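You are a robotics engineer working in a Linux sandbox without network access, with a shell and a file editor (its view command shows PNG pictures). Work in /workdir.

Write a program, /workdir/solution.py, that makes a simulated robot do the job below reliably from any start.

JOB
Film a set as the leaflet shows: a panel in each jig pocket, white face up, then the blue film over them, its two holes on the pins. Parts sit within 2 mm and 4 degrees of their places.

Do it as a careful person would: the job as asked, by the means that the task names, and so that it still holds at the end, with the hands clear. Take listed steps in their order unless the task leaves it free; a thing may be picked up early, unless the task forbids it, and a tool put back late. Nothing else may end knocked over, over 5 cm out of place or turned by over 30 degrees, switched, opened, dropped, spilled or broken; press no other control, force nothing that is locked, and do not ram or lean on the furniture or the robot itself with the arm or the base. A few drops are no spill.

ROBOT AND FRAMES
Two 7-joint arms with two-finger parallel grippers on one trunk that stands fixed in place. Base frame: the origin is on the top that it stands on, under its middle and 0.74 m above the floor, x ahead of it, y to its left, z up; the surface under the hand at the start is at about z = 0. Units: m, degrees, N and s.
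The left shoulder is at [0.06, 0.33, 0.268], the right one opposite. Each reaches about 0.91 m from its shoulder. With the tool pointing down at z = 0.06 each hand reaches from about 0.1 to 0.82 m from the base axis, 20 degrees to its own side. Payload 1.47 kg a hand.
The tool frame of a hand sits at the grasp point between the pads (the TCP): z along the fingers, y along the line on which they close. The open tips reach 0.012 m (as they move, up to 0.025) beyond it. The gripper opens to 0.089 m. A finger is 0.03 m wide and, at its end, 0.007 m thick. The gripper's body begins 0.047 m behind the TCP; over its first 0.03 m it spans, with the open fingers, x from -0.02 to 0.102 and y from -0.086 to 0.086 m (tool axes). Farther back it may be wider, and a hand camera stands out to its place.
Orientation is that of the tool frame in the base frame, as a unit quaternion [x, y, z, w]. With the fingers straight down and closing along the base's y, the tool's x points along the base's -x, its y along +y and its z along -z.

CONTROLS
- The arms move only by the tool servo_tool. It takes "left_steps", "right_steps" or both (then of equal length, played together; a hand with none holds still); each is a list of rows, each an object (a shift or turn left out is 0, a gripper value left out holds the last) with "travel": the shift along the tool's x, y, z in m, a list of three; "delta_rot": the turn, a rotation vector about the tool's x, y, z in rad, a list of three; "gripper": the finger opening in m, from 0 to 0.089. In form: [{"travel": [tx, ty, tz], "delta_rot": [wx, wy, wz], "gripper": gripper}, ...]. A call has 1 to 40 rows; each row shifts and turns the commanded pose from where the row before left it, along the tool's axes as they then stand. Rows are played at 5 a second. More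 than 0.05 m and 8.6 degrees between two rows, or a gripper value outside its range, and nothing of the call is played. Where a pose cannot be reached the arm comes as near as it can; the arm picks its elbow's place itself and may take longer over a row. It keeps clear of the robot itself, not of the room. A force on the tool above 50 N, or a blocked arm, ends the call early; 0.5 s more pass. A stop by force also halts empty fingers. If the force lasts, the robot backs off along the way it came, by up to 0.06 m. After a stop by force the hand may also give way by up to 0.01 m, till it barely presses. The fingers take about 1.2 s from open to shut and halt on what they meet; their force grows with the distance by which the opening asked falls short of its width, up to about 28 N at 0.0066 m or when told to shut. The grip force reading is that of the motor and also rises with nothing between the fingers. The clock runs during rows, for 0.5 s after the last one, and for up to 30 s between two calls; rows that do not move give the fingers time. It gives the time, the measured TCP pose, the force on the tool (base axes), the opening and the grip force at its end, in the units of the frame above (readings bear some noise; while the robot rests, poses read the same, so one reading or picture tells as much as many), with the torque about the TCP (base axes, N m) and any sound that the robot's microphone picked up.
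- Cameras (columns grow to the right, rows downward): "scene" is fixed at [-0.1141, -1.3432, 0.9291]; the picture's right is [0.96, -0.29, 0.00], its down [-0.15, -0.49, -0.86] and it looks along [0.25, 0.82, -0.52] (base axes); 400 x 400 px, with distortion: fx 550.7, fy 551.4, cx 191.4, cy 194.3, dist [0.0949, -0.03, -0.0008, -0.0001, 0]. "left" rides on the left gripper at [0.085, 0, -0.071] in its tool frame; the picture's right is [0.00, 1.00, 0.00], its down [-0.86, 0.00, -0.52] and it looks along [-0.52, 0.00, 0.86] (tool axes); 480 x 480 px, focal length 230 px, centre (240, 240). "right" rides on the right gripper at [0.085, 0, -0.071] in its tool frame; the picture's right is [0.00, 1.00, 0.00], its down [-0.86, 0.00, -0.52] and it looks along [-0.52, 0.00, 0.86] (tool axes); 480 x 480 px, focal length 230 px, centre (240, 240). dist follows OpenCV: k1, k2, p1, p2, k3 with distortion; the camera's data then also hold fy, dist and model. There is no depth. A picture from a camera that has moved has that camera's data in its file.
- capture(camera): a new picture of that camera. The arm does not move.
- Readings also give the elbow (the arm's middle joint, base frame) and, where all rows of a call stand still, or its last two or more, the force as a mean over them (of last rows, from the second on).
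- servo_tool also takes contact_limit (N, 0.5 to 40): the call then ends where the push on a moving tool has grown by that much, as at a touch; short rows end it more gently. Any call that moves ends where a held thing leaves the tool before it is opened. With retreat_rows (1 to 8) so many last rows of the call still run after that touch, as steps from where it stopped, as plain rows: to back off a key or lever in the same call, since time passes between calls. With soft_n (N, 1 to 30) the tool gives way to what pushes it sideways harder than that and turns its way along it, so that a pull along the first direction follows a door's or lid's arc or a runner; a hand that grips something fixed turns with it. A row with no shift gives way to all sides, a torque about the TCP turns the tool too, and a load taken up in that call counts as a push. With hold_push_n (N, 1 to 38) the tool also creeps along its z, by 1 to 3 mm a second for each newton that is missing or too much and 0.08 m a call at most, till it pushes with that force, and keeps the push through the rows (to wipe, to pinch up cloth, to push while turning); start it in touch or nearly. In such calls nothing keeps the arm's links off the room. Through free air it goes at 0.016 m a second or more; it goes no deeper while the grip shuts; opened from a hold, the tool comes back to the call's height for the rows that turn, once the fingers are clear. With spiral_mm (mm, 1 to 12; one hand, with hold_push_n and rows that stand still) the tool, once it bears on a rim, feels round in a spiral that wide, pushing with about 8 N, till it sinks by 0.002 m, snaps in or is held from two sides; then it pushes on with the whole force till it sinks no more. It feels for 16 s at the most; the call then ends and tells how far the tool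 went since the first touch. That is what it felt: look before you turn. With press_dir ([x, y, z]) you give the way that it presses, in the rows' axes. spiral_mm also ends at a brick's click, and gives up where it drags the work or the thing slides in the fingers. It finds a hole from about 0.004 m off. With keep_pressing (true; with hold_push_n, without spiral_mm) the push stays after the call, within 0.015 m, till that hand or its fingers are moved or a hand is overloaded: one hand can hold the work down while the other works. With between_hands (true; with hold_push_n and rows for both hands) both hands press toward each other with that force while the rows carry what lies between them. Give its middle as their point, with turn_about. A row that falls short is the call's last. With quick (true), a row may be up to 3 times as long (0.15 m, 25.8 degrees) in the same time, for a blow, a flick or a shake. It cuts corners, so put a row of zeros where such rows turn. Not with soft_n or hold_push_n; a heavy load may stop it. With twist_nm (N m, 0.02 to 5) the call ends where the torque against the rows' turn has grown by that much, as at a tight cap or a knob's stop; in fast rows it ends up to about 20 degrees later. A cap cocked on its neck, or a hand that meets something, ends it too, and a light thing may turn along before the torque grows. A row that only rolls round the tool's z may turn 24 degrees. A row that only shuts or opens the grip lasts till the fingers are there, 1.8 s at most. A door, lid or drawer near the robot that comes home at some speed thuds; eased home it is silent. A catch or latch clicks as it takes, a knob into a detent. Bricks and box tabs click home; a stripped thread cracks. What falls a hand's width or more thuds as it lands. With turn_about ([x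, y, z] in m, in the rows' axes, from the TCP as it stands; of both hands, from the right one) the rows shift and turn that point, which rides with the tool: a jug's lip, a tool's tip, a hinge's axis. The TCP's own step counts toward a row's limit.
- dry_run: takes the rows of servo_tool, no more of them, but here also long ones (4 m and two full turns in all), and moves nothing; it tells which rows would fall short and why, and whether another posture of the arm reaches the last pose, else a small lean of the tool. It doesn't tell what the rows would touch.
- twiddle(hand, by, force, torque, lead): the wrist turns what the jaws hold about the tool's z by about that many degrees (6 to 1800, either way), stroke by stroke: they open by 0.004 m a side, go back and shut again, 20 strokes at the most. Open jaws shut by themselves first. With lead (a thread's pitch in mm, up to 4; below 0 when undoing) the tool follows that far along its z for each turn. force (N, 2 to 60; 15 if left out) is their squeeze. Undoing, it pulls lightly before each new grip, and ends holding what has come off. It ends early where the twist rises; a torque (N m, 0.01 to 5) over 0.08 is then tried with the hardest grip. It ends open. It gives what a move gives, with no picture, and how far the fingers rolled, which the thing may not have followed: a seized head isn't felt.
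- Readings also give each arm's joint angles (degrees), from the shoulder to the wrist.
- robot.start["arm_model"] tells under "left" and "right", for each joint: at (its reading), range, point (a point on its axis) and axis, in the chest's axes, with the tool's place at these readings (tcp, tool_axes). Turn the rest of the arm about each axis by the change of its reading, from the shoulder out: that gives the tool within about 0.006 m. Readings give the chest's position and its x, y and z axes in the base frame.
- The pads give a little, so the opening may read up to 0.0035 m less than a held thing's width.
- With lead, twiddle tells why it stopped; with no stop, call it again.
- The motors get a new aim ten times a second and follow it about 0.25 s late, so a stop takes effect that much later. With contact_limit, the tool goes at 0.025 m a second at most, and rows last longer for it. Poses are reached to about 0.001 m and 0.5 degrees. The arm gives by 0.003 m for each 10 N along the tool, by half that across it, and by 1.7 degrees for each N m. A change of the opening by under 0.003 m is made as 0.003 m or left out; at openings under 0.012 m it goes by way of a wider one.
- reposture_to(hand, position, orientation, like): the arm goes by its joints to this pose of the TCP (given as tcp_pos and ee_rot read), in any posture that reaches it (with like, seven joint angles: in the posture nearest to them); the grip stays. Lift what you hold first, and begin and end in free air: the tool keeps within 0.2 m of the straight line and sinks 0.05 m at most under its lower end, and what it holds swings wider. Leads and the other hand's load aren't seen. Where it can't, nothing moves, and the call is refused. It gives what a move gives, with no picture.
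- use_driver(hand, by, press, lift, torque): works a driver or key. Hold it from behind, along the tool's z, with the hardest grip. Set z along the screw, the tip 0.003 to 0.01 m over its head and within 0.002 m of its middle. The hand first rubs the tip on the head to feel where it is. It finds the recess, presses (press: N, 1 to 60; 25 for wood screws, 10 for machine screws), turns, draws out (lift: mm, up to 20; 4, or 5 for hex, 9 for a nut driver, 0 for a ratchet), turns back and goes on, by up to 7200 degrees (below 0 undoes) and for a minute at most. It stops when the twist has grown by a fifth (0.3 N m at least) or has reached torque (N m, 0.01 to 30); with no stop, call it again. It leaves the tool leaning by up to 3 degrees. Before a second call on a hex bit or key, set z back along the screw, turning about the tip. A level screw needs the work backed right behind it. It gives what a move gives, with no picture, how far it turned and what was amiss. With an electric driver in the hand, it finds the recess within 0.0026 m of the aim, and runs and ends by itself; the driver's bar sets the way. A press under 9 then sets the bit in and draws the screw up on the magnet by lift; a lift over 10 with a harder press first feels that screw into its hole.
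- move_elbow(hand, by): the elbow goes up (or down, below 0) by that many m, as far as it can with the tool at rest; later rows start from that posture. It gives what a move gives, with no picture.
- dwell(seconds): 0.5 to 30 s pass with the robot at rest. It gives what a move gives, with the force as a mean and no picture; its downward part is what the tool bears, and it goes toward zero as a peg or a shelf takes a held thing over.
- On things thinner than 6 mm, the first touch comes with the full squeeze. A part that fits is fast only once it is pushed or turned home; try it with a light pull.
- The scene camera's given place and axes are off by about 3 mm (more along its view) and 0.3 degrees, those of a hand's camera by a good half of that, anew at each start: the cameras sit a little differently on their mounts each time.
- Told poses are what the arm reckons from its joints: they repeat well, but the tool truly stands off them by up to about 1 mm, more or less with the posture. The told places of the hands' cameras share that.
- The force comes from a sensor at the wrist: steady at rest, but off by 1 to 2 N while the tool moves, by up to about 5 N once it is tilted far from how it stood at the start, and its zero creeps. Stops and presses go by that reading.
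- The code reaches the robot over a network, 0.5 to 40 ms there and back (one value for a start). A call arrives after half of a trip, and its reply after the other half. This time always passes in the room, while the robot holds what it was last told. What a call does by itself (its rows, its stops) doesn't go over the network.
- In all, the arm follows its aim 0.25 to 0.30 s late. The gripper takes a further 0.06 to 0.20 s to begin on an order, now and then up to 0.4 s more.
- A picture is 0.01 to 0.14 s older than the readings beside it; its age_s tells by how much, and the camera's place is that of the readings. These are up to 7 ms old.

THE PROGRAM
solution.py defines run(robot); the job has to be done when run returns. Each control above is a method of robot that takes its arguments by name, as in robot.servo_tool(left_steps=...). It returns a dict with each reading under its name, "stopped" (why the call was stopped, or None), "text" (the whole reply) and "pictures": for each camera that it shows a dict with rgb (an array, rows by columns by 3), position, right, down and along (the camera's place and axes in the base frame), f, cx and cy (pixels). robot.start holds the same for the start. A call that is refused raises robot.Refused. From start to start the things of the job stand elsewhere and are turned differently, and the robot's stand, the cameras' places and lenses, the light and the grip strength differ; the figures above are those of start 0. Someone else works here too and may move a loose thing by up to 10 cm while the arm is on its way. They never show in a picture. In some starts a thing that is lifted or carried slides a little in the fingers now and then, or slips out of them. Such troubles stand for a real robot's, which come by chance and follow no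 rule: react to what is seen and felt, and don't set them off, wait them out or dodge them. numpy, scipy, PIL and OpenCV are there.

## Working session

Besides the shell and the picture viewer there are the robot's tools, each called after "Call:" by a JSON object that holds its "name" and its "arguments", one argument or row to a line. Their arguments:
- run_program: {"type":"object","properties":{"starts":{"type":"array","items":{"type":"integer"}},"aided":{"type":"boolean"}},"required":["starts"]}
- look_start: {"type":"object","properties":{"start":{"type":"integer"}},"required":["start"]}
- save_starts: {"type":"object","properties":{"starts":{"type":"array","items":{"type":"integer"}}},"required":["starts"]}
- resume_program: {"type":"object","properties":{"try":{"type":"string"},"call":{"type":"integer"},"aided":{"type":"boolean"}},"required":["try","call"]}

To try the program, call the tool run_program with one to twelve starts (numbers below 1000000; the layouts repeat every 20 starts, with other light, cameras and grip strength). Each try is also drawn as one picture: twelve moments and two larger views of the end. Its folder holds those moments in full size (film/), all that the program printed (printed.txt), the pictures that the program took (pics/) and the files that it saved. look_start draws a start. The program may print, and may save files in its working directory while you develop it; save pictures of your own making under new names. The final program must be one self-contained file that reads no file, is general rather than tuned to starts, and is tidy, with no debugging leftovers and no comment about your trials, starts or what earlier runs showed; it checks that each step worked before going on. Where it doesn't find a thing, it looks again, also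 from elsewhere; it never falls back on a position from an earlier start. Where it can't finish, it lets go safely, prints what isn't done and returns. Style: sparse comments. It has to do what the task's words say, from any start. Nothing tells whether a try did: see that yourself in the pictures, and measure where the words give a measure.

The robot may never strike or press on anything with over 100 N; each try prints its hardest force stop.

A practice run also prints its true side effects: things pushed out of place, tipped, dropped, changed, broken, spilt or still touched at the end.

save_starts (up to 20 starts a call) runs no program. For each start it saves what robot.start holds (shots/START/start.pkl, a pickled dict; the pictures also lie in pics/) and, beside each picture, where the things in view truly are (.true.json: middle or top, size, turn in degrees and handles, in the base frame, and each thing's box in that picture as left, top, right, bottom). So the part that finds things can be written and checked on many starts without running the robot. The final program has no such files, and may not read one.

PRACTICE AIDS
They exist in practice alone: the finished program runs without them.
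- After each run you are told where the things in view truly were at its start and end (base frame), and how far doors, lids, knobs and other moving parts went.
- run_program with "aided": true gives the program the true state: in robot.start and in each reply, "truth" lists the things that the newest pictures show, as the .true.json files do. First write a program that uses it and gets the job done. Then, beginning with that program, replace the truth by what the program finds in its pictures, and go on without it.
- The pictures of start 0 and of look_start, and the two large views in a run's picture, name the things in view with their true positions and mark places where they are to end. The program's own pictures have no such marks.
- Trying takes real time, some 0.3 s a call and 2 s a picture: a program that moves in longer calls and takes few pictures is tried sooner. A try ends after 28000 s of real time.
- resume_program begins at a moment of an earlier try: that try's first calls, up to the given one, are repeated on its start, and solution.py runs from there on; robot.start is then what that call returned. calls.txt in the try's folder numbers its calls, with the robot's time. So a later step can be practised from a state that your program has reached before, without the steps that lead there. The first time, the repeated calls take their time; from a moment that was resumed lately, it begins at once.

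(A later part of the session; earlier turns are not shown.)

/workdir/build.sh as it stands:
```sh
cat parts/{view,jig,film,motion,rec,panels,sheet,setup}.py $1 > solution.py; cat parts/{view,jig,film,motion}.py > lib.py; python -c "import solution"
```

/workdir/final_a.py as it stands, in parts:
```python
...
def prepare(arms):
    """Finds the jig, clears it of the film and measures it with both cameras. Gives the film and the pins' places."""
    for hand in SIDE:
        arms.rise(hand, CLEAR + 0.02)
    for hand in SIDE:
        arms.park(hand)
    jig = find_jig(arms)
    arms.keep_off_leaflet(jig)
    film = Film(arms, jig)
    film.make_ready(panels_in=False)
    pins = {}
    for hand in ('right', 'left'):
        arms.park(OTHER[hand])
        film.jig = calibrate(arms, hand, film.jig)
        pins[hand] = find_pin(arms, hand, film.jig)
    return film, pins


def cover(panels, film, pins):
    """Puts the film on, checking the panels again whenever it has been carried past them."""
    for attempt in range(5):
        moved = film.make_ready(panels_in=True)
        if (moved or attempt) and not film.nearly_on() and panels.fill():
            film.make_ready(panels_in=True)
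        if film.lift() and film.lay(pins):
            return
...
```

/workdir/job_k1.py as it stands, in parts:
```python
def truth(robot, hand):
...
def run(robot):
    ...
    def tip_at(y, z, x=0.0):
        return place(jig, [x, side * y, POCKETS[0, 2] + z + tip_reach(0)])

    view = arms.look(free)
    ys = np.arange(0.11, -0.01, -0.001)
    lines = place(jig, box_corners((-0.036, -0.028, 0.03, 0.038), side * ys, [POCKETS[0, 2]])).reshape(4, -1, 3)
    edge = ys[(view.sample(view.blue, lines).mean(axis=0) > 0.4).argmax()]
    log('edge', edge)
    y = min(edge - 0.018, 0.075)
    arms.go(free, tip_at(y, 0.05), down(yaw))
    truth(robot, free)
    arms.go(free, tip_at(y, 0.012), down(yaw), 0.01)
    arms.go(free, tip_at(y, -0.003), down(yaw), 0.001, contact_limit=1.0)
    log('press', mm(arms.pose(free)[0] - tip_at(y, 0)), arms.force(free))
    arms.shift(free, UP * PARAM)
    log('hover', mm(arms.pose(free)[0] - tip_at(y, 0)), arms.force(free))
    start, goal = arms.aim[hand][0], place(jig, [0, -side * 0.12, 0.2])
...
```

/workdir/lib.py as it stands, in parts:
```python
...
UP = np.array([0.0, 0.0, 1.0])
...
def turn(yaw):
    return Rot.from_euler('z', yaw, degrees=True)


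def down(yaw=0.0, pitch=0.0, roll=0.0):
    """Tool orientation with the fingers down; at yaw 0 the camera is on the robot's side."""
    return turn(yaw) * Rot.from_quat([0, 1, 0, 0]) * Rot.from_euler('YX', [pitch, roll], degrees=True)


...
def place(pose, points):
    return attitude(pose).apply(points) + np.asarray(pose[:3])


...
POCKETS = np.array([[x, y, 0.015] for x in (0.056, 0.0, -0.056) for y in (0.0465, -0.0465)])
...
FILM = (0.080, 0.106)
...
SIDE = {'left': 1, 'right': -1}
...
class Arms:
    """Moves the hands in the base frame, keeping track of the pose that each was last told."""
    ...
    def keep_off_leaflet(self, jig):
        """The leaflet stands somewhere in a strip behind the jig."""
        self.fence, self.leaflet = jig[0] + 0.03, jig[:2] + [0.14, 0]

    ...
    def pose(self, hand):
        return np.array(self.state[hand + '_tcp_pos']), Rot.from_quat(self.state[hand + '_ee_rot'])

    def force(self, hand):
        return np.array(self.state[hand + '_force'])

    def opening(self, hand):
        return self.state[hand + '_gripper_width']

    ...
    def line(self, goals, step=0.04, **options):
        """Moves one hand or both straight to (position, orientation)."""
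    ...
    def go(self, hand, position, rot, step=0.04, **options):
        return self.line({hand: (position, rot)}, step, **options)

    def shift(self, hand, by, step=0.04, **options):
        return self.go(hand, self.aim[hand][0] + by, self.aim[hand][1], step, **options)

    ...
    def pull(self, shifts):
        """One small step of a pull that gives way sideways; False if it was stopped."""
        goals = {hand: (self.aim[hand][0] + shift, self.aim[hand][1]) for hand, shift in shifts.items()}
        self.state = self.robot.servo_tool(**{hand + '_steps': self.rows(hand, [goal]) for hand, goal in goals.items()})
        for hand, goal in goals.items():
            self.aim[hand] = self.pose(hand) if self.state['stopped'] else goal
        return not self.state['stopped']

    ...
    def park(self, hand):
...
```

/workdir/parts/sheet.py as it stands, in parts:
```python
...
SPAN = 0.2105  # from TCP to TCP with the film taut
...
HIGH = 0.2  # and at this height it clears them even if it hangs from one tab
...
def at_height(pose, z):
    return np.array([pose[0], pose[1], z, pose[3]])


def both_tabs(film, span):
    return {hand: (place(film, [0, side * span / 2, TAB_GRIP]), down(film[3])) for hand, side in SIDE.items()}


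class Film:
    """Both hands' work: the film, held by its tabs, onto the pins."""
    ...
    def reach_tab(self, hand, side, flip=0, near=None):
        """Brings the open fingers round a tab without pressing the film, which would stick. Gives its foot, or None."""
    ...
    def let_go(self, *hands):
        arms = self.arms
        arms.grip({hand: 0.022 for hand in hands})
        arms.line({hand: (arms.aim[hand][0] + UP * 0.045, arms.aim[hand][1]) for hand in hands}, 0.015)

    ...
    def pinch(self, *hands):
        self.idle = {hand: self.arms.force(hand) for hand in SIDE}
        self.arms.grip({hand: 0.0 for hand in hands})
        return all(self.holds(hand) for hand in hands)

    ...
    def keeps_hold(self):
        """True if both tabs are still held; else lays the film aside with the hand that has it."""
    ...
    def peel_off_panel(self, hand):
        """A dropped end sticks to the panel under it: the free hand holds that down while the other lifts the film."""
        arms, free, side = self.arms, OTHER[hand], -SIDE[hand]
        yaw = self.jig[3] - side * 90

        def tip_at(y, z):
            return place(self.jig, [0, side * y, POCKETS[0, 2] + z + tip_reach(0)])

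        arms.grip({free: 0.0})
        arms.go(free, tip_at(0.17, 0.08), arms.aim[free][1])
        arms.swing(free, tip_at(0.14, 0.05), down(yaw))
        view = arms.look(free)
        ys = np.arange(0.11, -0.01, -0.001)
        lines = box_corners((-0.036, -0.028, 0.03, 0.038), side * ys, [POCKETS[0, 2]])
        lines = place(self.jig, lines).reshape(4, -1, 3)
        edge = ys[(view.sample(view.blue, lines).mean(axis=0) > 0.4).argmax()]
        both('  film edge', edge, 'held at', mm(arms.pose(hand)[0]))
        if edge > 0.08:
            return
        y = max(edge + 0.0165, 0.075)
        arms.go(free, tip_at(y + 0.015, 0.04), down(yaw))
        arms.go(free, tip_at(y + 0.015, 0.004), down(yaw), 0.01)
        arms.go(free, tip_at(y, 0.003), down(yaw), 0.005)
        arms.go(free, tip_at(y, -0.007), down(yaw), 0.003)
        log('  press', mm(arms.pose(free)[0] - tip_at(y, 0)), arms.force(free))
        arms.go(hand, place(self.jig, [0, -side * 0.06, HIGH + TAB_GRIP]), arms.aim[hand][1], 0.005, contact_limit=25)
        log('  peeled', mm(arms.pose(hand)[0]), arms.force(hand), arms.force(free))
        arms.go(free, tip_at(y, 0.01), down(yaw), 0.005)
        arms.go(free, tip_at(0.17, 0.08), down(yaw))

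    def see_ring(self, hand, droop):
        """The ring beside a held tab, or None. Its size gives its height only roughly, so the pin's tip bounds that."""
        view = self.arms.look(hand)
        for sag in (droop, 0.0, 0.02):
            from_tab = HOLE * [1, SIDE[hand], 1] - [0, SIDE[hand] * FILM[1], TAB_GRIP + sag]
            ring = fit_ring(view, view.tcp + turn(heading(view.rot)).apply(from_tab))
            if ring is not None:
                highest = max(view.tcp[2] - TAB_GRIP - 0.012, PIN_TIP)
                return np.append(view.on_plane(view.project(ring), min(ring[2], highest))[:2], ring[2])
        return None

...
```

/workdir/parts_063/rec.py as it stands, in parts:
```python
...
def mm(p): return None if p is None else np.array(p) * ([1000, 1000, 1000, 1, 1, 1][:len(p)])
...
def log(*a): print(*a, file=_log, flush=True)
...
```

View /workdir/v/a.png

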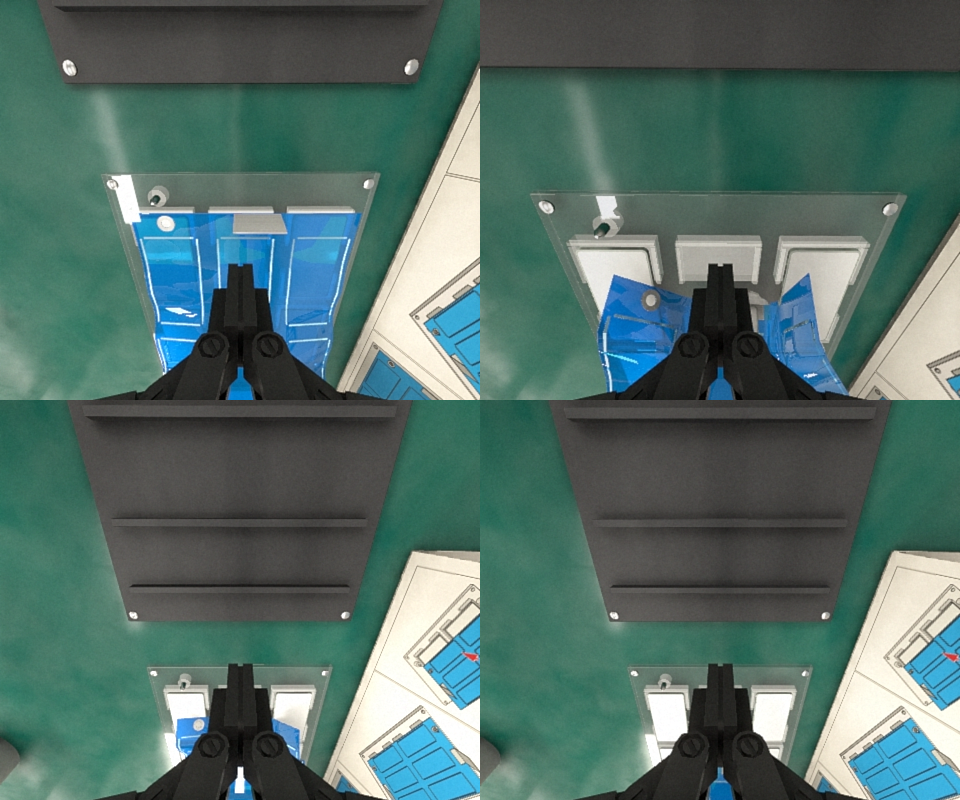

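```bash
cd /workdir; python - <<'EOF'
s=open('job_k1.py').read()
s=s[:s.index("    y = min(edge")]+'''    film = Film(arms, jig)
    film.pose = np.append(place(jig, [0, side * (edge - FILM[1]), POCKETS[0, 2]]), jig[3])
    arms.go(free, tip_at(0.17, 0.1), down(yaw))
    foot = film.reach_tab(free, side, near=-150)
    log('foot', mm(foot), film.pinch(free), arms.force(free))
    truth(robot, free)
    arms.shift(free, -UP * 0.002)
    for k in range(30):
        ok = arms.pull({free: np.array([0, side * 0.001 * PARAM, 0])})
        log('  pull', mm(arms.pose(free)[0]), arms.force(free), arms.force(hand), arms.opening(free))
        if not ok or np.linalg.norm(arms.force(free)) > 32 or abs(arms.pose(free)[0][1] - foot[1]) > 0.012: break
    truth(robot, free)
    arms.line(both_tabs(at_height(jig, 0.06), SPAN - 0.005), 0.004, contact_limit=20)
    truth(robot, free)
    log(arms.force(free), arms.force(hand))
PARAM = 1
'''
open('job_k2.py','w').write(s)
EOF
bash build.sh job_k2.py
```

```text
(no output)
```

Call:
{"name": "resume_program", "arguments": {
  "try": "064_start91",
  "call": 301,
  "aided": true
}}

```text
start 91: the program ran to its end; ended at 457 s after 42 calls; force stops 0; side effects: fs film is still touched; picture: runs/066_start91/film.png
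truly, at the start (base frame, m): framed light panel middle [0.418, 0.351, 0.014], turned -90.0 degrees; framed light panel middle [0.415, 0.253, 0.014], turned -94.0 degrees; framed light panel middle [0.349, 0.353, 0.014], turned -92.0 degrees; framed light panel middle [0.35, 0.246, 0.014], turned -91.0 degrees; framed light panel middle [0.277, 0.343, 0.014], turned -84.0 degrees; framed light panel middle [0.282, 0.247, 0.014], turned -90.0 degrees; blue tabbed film middle [0.56, -0.441, 0.013], turned -44.0 degrees; filming leaflet middle [0.573, 0.041, 0.133], turned -91.0 degrees
truly, at the end (base frame, m): framed light panel middle [0.294, -0.016, 0.014], turned -90.0 degrees; framed light panel middle [0.406, 0.077, 0.014], turned -90.0 degrees; framed light panel middle [0.294, 0.076, 0.014], turned -90.0 degrees; blue tabbed film middle [0.354, 0.03, 0.05], turned -89.0 degrees; filming leaflet middle [0.573, 0.041, 0.133], turned -91.0 degrees
```

```bash
cd /workdir; grep -v "short\|view" runs/066_start91/log.txt | cut -c1-170; python - <<'EOF'
import cv2, numpy as np, glob
ims=[cv2.imread(f)[:400] for f in sorted(glob.glob('runs/066_start91/p0*.png'))]
cv2.imwrite('v/a.png', np.hstack(ims))
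EOF
```

```text
[350.6 -72.9 108.6] [ 0.  -0.3 -0.3] [350.1 170.1  90.3]
edge 0.08599999999999998
  end left [354.62 118.95  16.52  -0.1 ] [354.5  118.99  16.51  -0.1 ] False
  end left [361.91 118.84   9.76  -0.11] [354.44 118.74  16.6   -0.11] True
foot [354.44 118.74  16.6   -0.11] True [-0.4 -1.4  0.1]
   p04 [('f', 294, -16, 14), ('f', 294, 76, 14), ('b', 353, 23, 58)]
  pull [354.6 118.2  45.5] [-2.  -2.4  4.2] [ 0.3 -0.4 -0.1] 0.0011
  pull [354.6 118.3  45.5] [-1.8 -3.8  4.3] [ 0.5 -0.3 -0.1] 0.0011
  pull [354.7 118.7  45.5] [-2.4 -6.3  3.6] [ 0.2 -0.3 -0.2] 0.0008
  pull [354.8 118.9  45.5] [-2.6 -6.8  3.4] [ 0.2 -0.2 -0.1] 0.0008
  pull [354.8 119.2  45.4] [-3.  -9.5  3. ] [ 0.2 -0.4 -0.1] 0.0008
  pull [354.8 119.5  45.4] [ -2.2 -11.3   2. ] [ 0.1 -0.3 -0.1] 0.0008
  pull [355.6 124.   45.1] [-1.7 -4.1  3.5] [ 0.7  2.2 -2. ] 0.0011
  pull [355.5 124.3  45.1] [-1.  -5.7  3.5] [ 0.8  2.6 -2.5] 0.0011
  pull [355.5 124.4  45.1] [-1.2 -6.3  3.2] [ 0.7  2.6 -2.4] 0.0011
  pull [355.7 124.9  45. ] [-1.2 -8.7  2.7] [ 0.6  3.2 -2.7] 0.0011
  pull [355.6 125.2  45.2] [ -0.8 -10.6   2.6] [ 0.6  3.1 -2.6] 0.0011
  pull [355.7 125.3  45.4] [ -2.2 -12.8   2.5] [ 0.8  3.  -2.5] 0.0011
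  pull [355.5 125.5  45.6] [ -1.4 -14.1   1.9] [ 0.8  2.8 -2.4] 0.0011
  pull [355.5 125.6  45.6] [ -2.8 -15.8   1.8] [ 1.2  2.9 -2.4] 0.0011
  pull [355.5 125.7  45.9] [ -2.1 -17.1   1.1] [ 1.3  2.7 -2.2] 0.0011
  pull [355.4 125.9  46.2] [ -2.9 -20.    0.6] [ 1.9  2.3 -2.1] 0.0011
  pull [355.4 126.   46.2] [ -3.5 -20.    2.3] [ 1.8  2.3 -2.1] 0.0011
  pull [355.4 126.7  46.2] [ -4.4 -22.    2.2] [ 2.3  1.7 -1.7] 0.0021
  pull [355.4 127.2  46.4] [ -3.6 -23.4   1.2] [ 2.6  0.9 -1.3] 0.0025
  pull [355.4 127.5  46.5] [ -3.8 -24.3   0.9] [ 2.9  0.5 -1. ] 0.0025
  pull [355.2 128.   46.6] [ -5.1 -25.2   1.3] [ 3.1  0.  -0.9] 0.0032
  pull [355.4 128.9  46.8] [ -5.  -26.5   1.4] [ 4.3  0.  -0.6] 0.0036
  pull [355.4 129.1  46.9] [ -5.6 -26.9   2.7] [ 4.6 -0.2 -0.6] 0.0036
  pull [355.3 130.1  47.1] [ -6.  -28.3   2.7] [ 5.3 -0.5 -0.4] 0.0047
  pull [355.5 131.1  47.7] [ -6.1 -28.4   4.1] [ 5.5 -0.7 -0.4] 0.0051
   p05 [('f', 294, -16, 14), ('f', 294, 76, 14), ('b', 355, 30, 59)]
   p06 [('f', 294, -16, 14), ('f', 294, 76, 14), ('b', 354, 30, 50)]
[ 2.3  0.1 -0.2] [-2.6 -0.4 -0.2]
```

View /workdir/v/a.png

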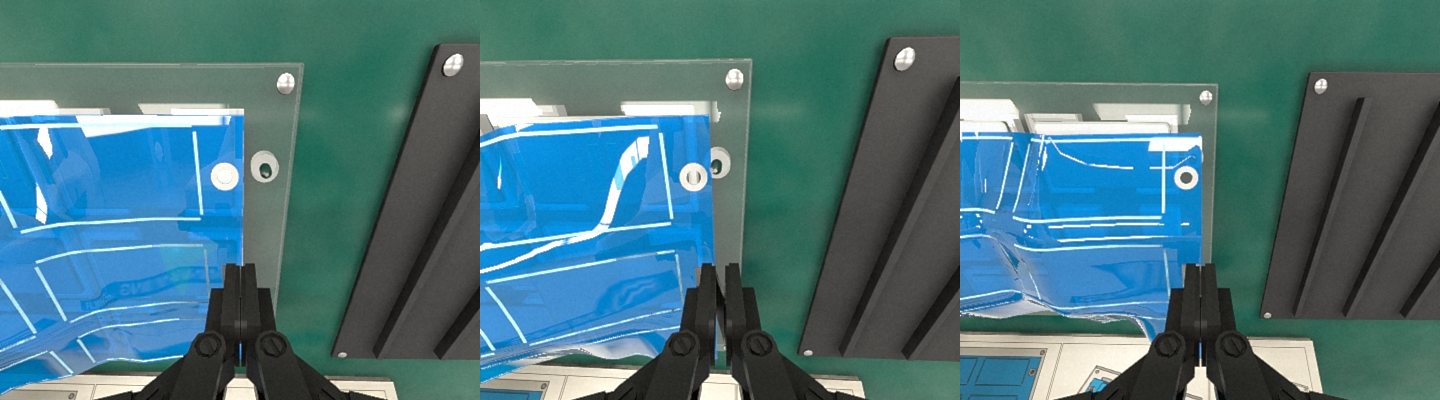

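```bash
cd /workdir; python - <<'EOF'
s=open('job_k2.py').read()
s=s.replace("abs(arms.pose(free)[0][1] - foot[1]) > 0.012","abs(arms.pose(free)[0][1] - foot[1]) > 0.003")
s=s.replace("""    log(arms.force(free), arms.force(hand))
""","""    log(arms.force(free), arms.force(hand))
    arms.line(both_tabs(at_height(jig, 0.2), SPAN - 0.005), 0.02)
    truth(robot, free); truth(robot, 'scene')
    arms.line(both_tabs(at_height(jig, 0.2) + [0, -0.2, 0, 0], SPAN - 0.005), 0.02)
    truth(robot, free); truth(robot, 'scene')
""")
open('job_k2.py','w').write(s)
EOF
bash build.sh job_k2.py
```

```text
(no output)
```

Call:
{"name": "resume_program", "arguments": {
  "try": "064_start91",
  "call": 301,
  "aided": true
}}

```text
start 91: the program ran to its end; ended at 448 s after 30 calls; force stops 0; side effects: fs film is still touched; picture: runs/067_start91/film.png
truly, at the start (base frame, m): framed light panel middle [0.418, 0.351, 0.014], turned -90.0 degrees; framed light panel middle [0.415, 0.253, 0.014], turned -94.0 degrees; framed light panel middle [0.349, 0.353, 0.014], turned -92.0 degrees; framed light panel middle [0.35, 0.246, 0.014], turned -91.0 degrees; framed light panel middle [0.277, 0.343, 0.014], turned -84.0 degrees; framed light panel middle [0.282, 0.247, 0.014], turned -90.0 degrees; blue tabbed film middle [0.56, -0.441, 0.013], turned -44.0 degrees; filming leaflet middle [0.573, 0.041, 0.133], turned -91.0 degrees
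truly, at the end (base frame, m): framed light panel middle [0.294, -0.016, 0.014], turned -90.0 degrees; framed light panel middle [0.406, 0.077, 0.014], turned -90.0 degrees; framed light panel middle [0.35, -0.016, 0.014], turned -90.0 degrees; framed light panel middle [0.406, -0.016, 0.014], turned -90.0 degrees; framed light panel middle [0.295, 0.076, 0.014], turned -90.0 degrees; framed light panel middle [0.35, 0.077, 0.014], turned -90.0 degrees; blue tabbed film middle [0.35, -0.17, 0.189], turned -89.0 degrees; filming leaflet middle [0.573, 0.041, 0.133], turned -91.0 degrees
```

```bash
cd /workdir; grep -v "short\|view" runs/067_start91/log.txt | cut -c1-190 | tail -12; python - <<'EOF'
import cv2, numpy as np, glob
ims=[cv2.resize(cv2.imread(f),(480,480))[:400] for f in sorted(glob.glob('runs/067_start91/p*.png'))][1:]
cv2.imwrite('v/a.png', np.vstack([np.hstack(ims[:3]),np.hstack(ims[3:6])]))
EOF
```

```text
  pull [355.  118.5  44.9] [-1.5 -7.4  1.2] [-0.3 -0.5 -0.2] 0.0011
  pull [354.9 118.8  45.1] [-0.7 -8.3  0.8] [-0.4 -0.5 -0.1] 0.0011
  pull [355.1 119.   45.3] [-1.6 -9.8  0.8] [-0.6 -0.4 -0.1] 0.0011
  pull [355.  119.   45.1] [ -1.8 -11.2   1.3] [-0.6 -0.2  0. ] 0.0011
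  pull [355.4 124.4  45. ] [-0.5 -3.7  2.1] [-0.2  3.  -2.2] 0.0008
   p05 [('f', 294, -16, 14), ('b', 354, 27, 57)]
   p06 [('f', 294, -16, 14), ('f', 406, 77, 14), ('f', 406, -16, 14), ('f', 295, 76, 14), ('b', 351, 30, 50)]
[ 2.3  0.1 -0.1] [-2.9 -0.5 -0.1]
   p07 [('f', 294, -16, 14), ('f', 295, 76, 14), ('f', 350, 77, 14), ('b', 351, 30, 190)]
   p08 [('f', 294, -16, 14), ('f', 406, 77, 14), ('f', 406, -16, 14), ('f', 295, 76, 14), ('f', 350, 77, 14), ('b', 351, 30, 190)]
   p09 [('f', 294, -16, 14), ('f', 406, 77, 14), ('f', 350, -16, 14), ('f', 406, -16, 14), ('f', 295, 76, 14), ('f', 350, 77, 14), ('b', 350, -170, 189)]
   p10 [('f', 294, -16, 14), ('f', 406, 77, 14), ('f', 350, -16, 14), ('f', 406, -16, 14), ('f', 295, 76, 14), ('f', 350, 77, 14), ('b', 350, -170, 189)]
```

View /workdir/v/a.png

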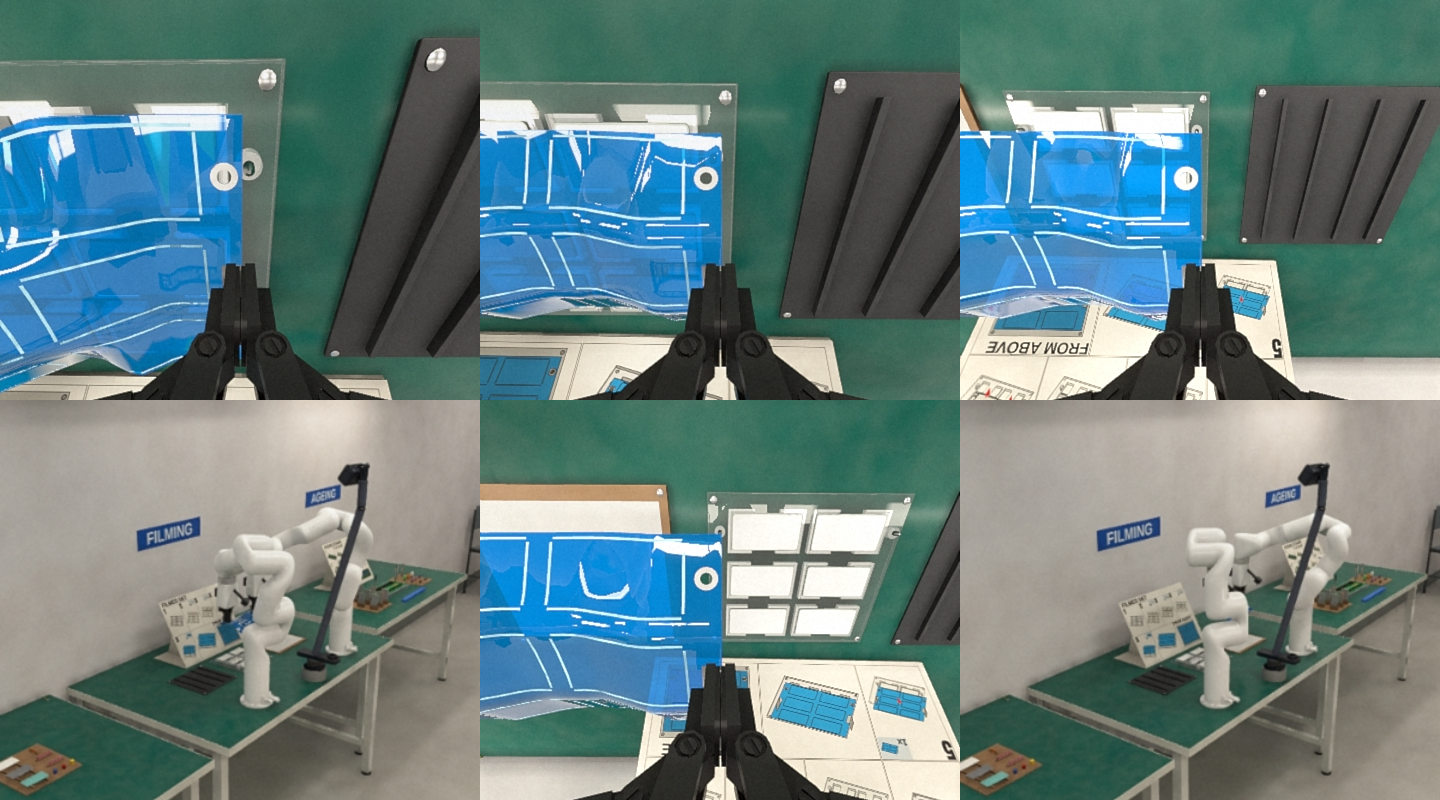

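```bash
cd /workdir; python - <<'EOF'
p='parts/sheet.py'; s=open(p).read()
s=s.replace('''        if edge > 0.08:
            return
''','''        if edge > 0.08:
            arms.go(free, tip_at(0.17, 0.1), down(yaw))
            return self.draw_loose(free, edge)
''')
s=s.replace('''    def see_ring(self, hand, droop):''','''    def draw_loose(self, hand, edge):
        """A dropped end that hides its panel is taken again and drawn level, so that the pocket holds the panel."""
        arms, side = self.arms, SIDE[hand]
        self.pose = np.append(place(self.jig, [0, side * (edge - FILM[1]), POCKETS[0, 2]]), self.jig[3])
        if self.reach_tab(hand, side, near=-150) is not None and self.pinch(hand):
            start, rot = arms.pose(hand)
            arms.shift(hand, -UP * 0.002)
            for _ in range(20):
                arms.pull({hand: turn(self.jig[3]).apply([0, side * 0.001, 0])})
                drawn = np.linalg.norm((arms.pose(hand)[0] - start)[:2])
                log('  draw', round(drawn * 1000, 1), arms.force(hand))
                if drawn > 0.003 or np.linalg.norm(arms.force(hand) - self.idle[hand]) > 20:
                    break
            arms.go(hand, start + UP * 0.012, rot, 0.004)
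            arms.line(both_tabs(at_height(self.jig, HIGH), SPAN - 0.005), 0.01)
        self.let_go(hand)

    def see_ring(self, hand, droop):''')
open(p,'w').write(s)
EOF
cat > job_k3.py <<'EOF'


def run(robot):
    arms = Arms(robot)
    jig = np.array([0.35, 0.03, 0, 0])
    arms.keep_off_leaflet(jig)
    film = Film(arms, jig)
    film.idle = {hand: arms.force(hand) for hand in SIDE}
    print(film.keeps_hold())
    for hand in SIDE:
        arms.park(hand)
EOF
bash build.sh job_k3.py; grep -n "lift\|lay 0" runs/063_start71/log.txt | cut -c1-80; grep -n "see_ring" runs/063_start71/log.txt | head -1; grep capture runs/063_start71/calls.txt | tail -32 | head -8 | tr '\n' ';'
```

```text
146:  lift [ 360. -231.   80.  -12.] [(0.0009, array([ 0.5,  0.2, -0.1])), (0.00
147:  lift [ 360. -231.  200.  -12.] [(0.0009, array([ 0.7,  0.4, -0.4])), (0.00
148:  lift [351.  30. 200.   0.] [(0.0009, array([-0.1,  0.4, -0.4])), (0.0012, 
149:  lift [351.  30.  80.   0.] [(0.0009, array([ 0. ,  0.3, -0.1])), (0.0012, 
151:  lay 0 left 60.0 (array([ 4.4,  0.1, 47.9]), 0) [-0.3 -2.3 -0.5]   
153:  lay 0 right 60.0 (array([ 6.1, -0.1, 43.6]), 0) [0.  2.3 0.2]   
150:  [view] v044_left_see_ring t=351
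203 297.1 s capture;209 308.2 s capture;211 309.6 s capture;218 319.7 s capture;220 320.9 s capture;249 351.5 s capture;250 351.5 s capture;253 353.1 s capture;
```

Call:
{"name": "resume_program", "arguments": {
  "try": "064_start91",
  "call": 295
}}

```text
start 91: the program ran to its end; ended at 474 s after 50 calls; force stops 0; side effects: none; picture: runs/068_start91/film.png
truly, at the start (base frame, m): framed light panel middle [0.418, 0.351, 0.014], turned -90.0 degrees; framed light panel middle [0.415, 0.253, 0.014], turned -94.0 degrees; framed light panel middle [0.349, 0.353, 0.014], turned -92.0 degrees; framed light panel middle [0.35, 0.246, 0.014], turned -91.0 degrees; framed light panel middle [0.277, 0.343, 0.014], turned -84.0 degrees; framed light panel middle [0.282, 0.247, 0.014], turned -90.0 degrees; blue tabbed film middle [0.56, -0.441, 0.013], turned -44.0 degrees; filming leaflet middle [0.573, 0.041, 0.133], turned -91.0 degrees
truly, at the end (base frame, m): framed light panel middle [0.406, 0.077, 0.014], turned -90.0 degrees; framed light panel middle [0.406, -0.016, 0.014], turned -90.0 degrees; framed light panel middle [0.294, 0.076, 0.014], turned -90.0 degrees; blue tabbed film middle [0.354, -0.237, 0.021], turned -102.0 degrees
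  film edge 0.08599999999999998 held at [350.6 -72.9 108.6]
False
```

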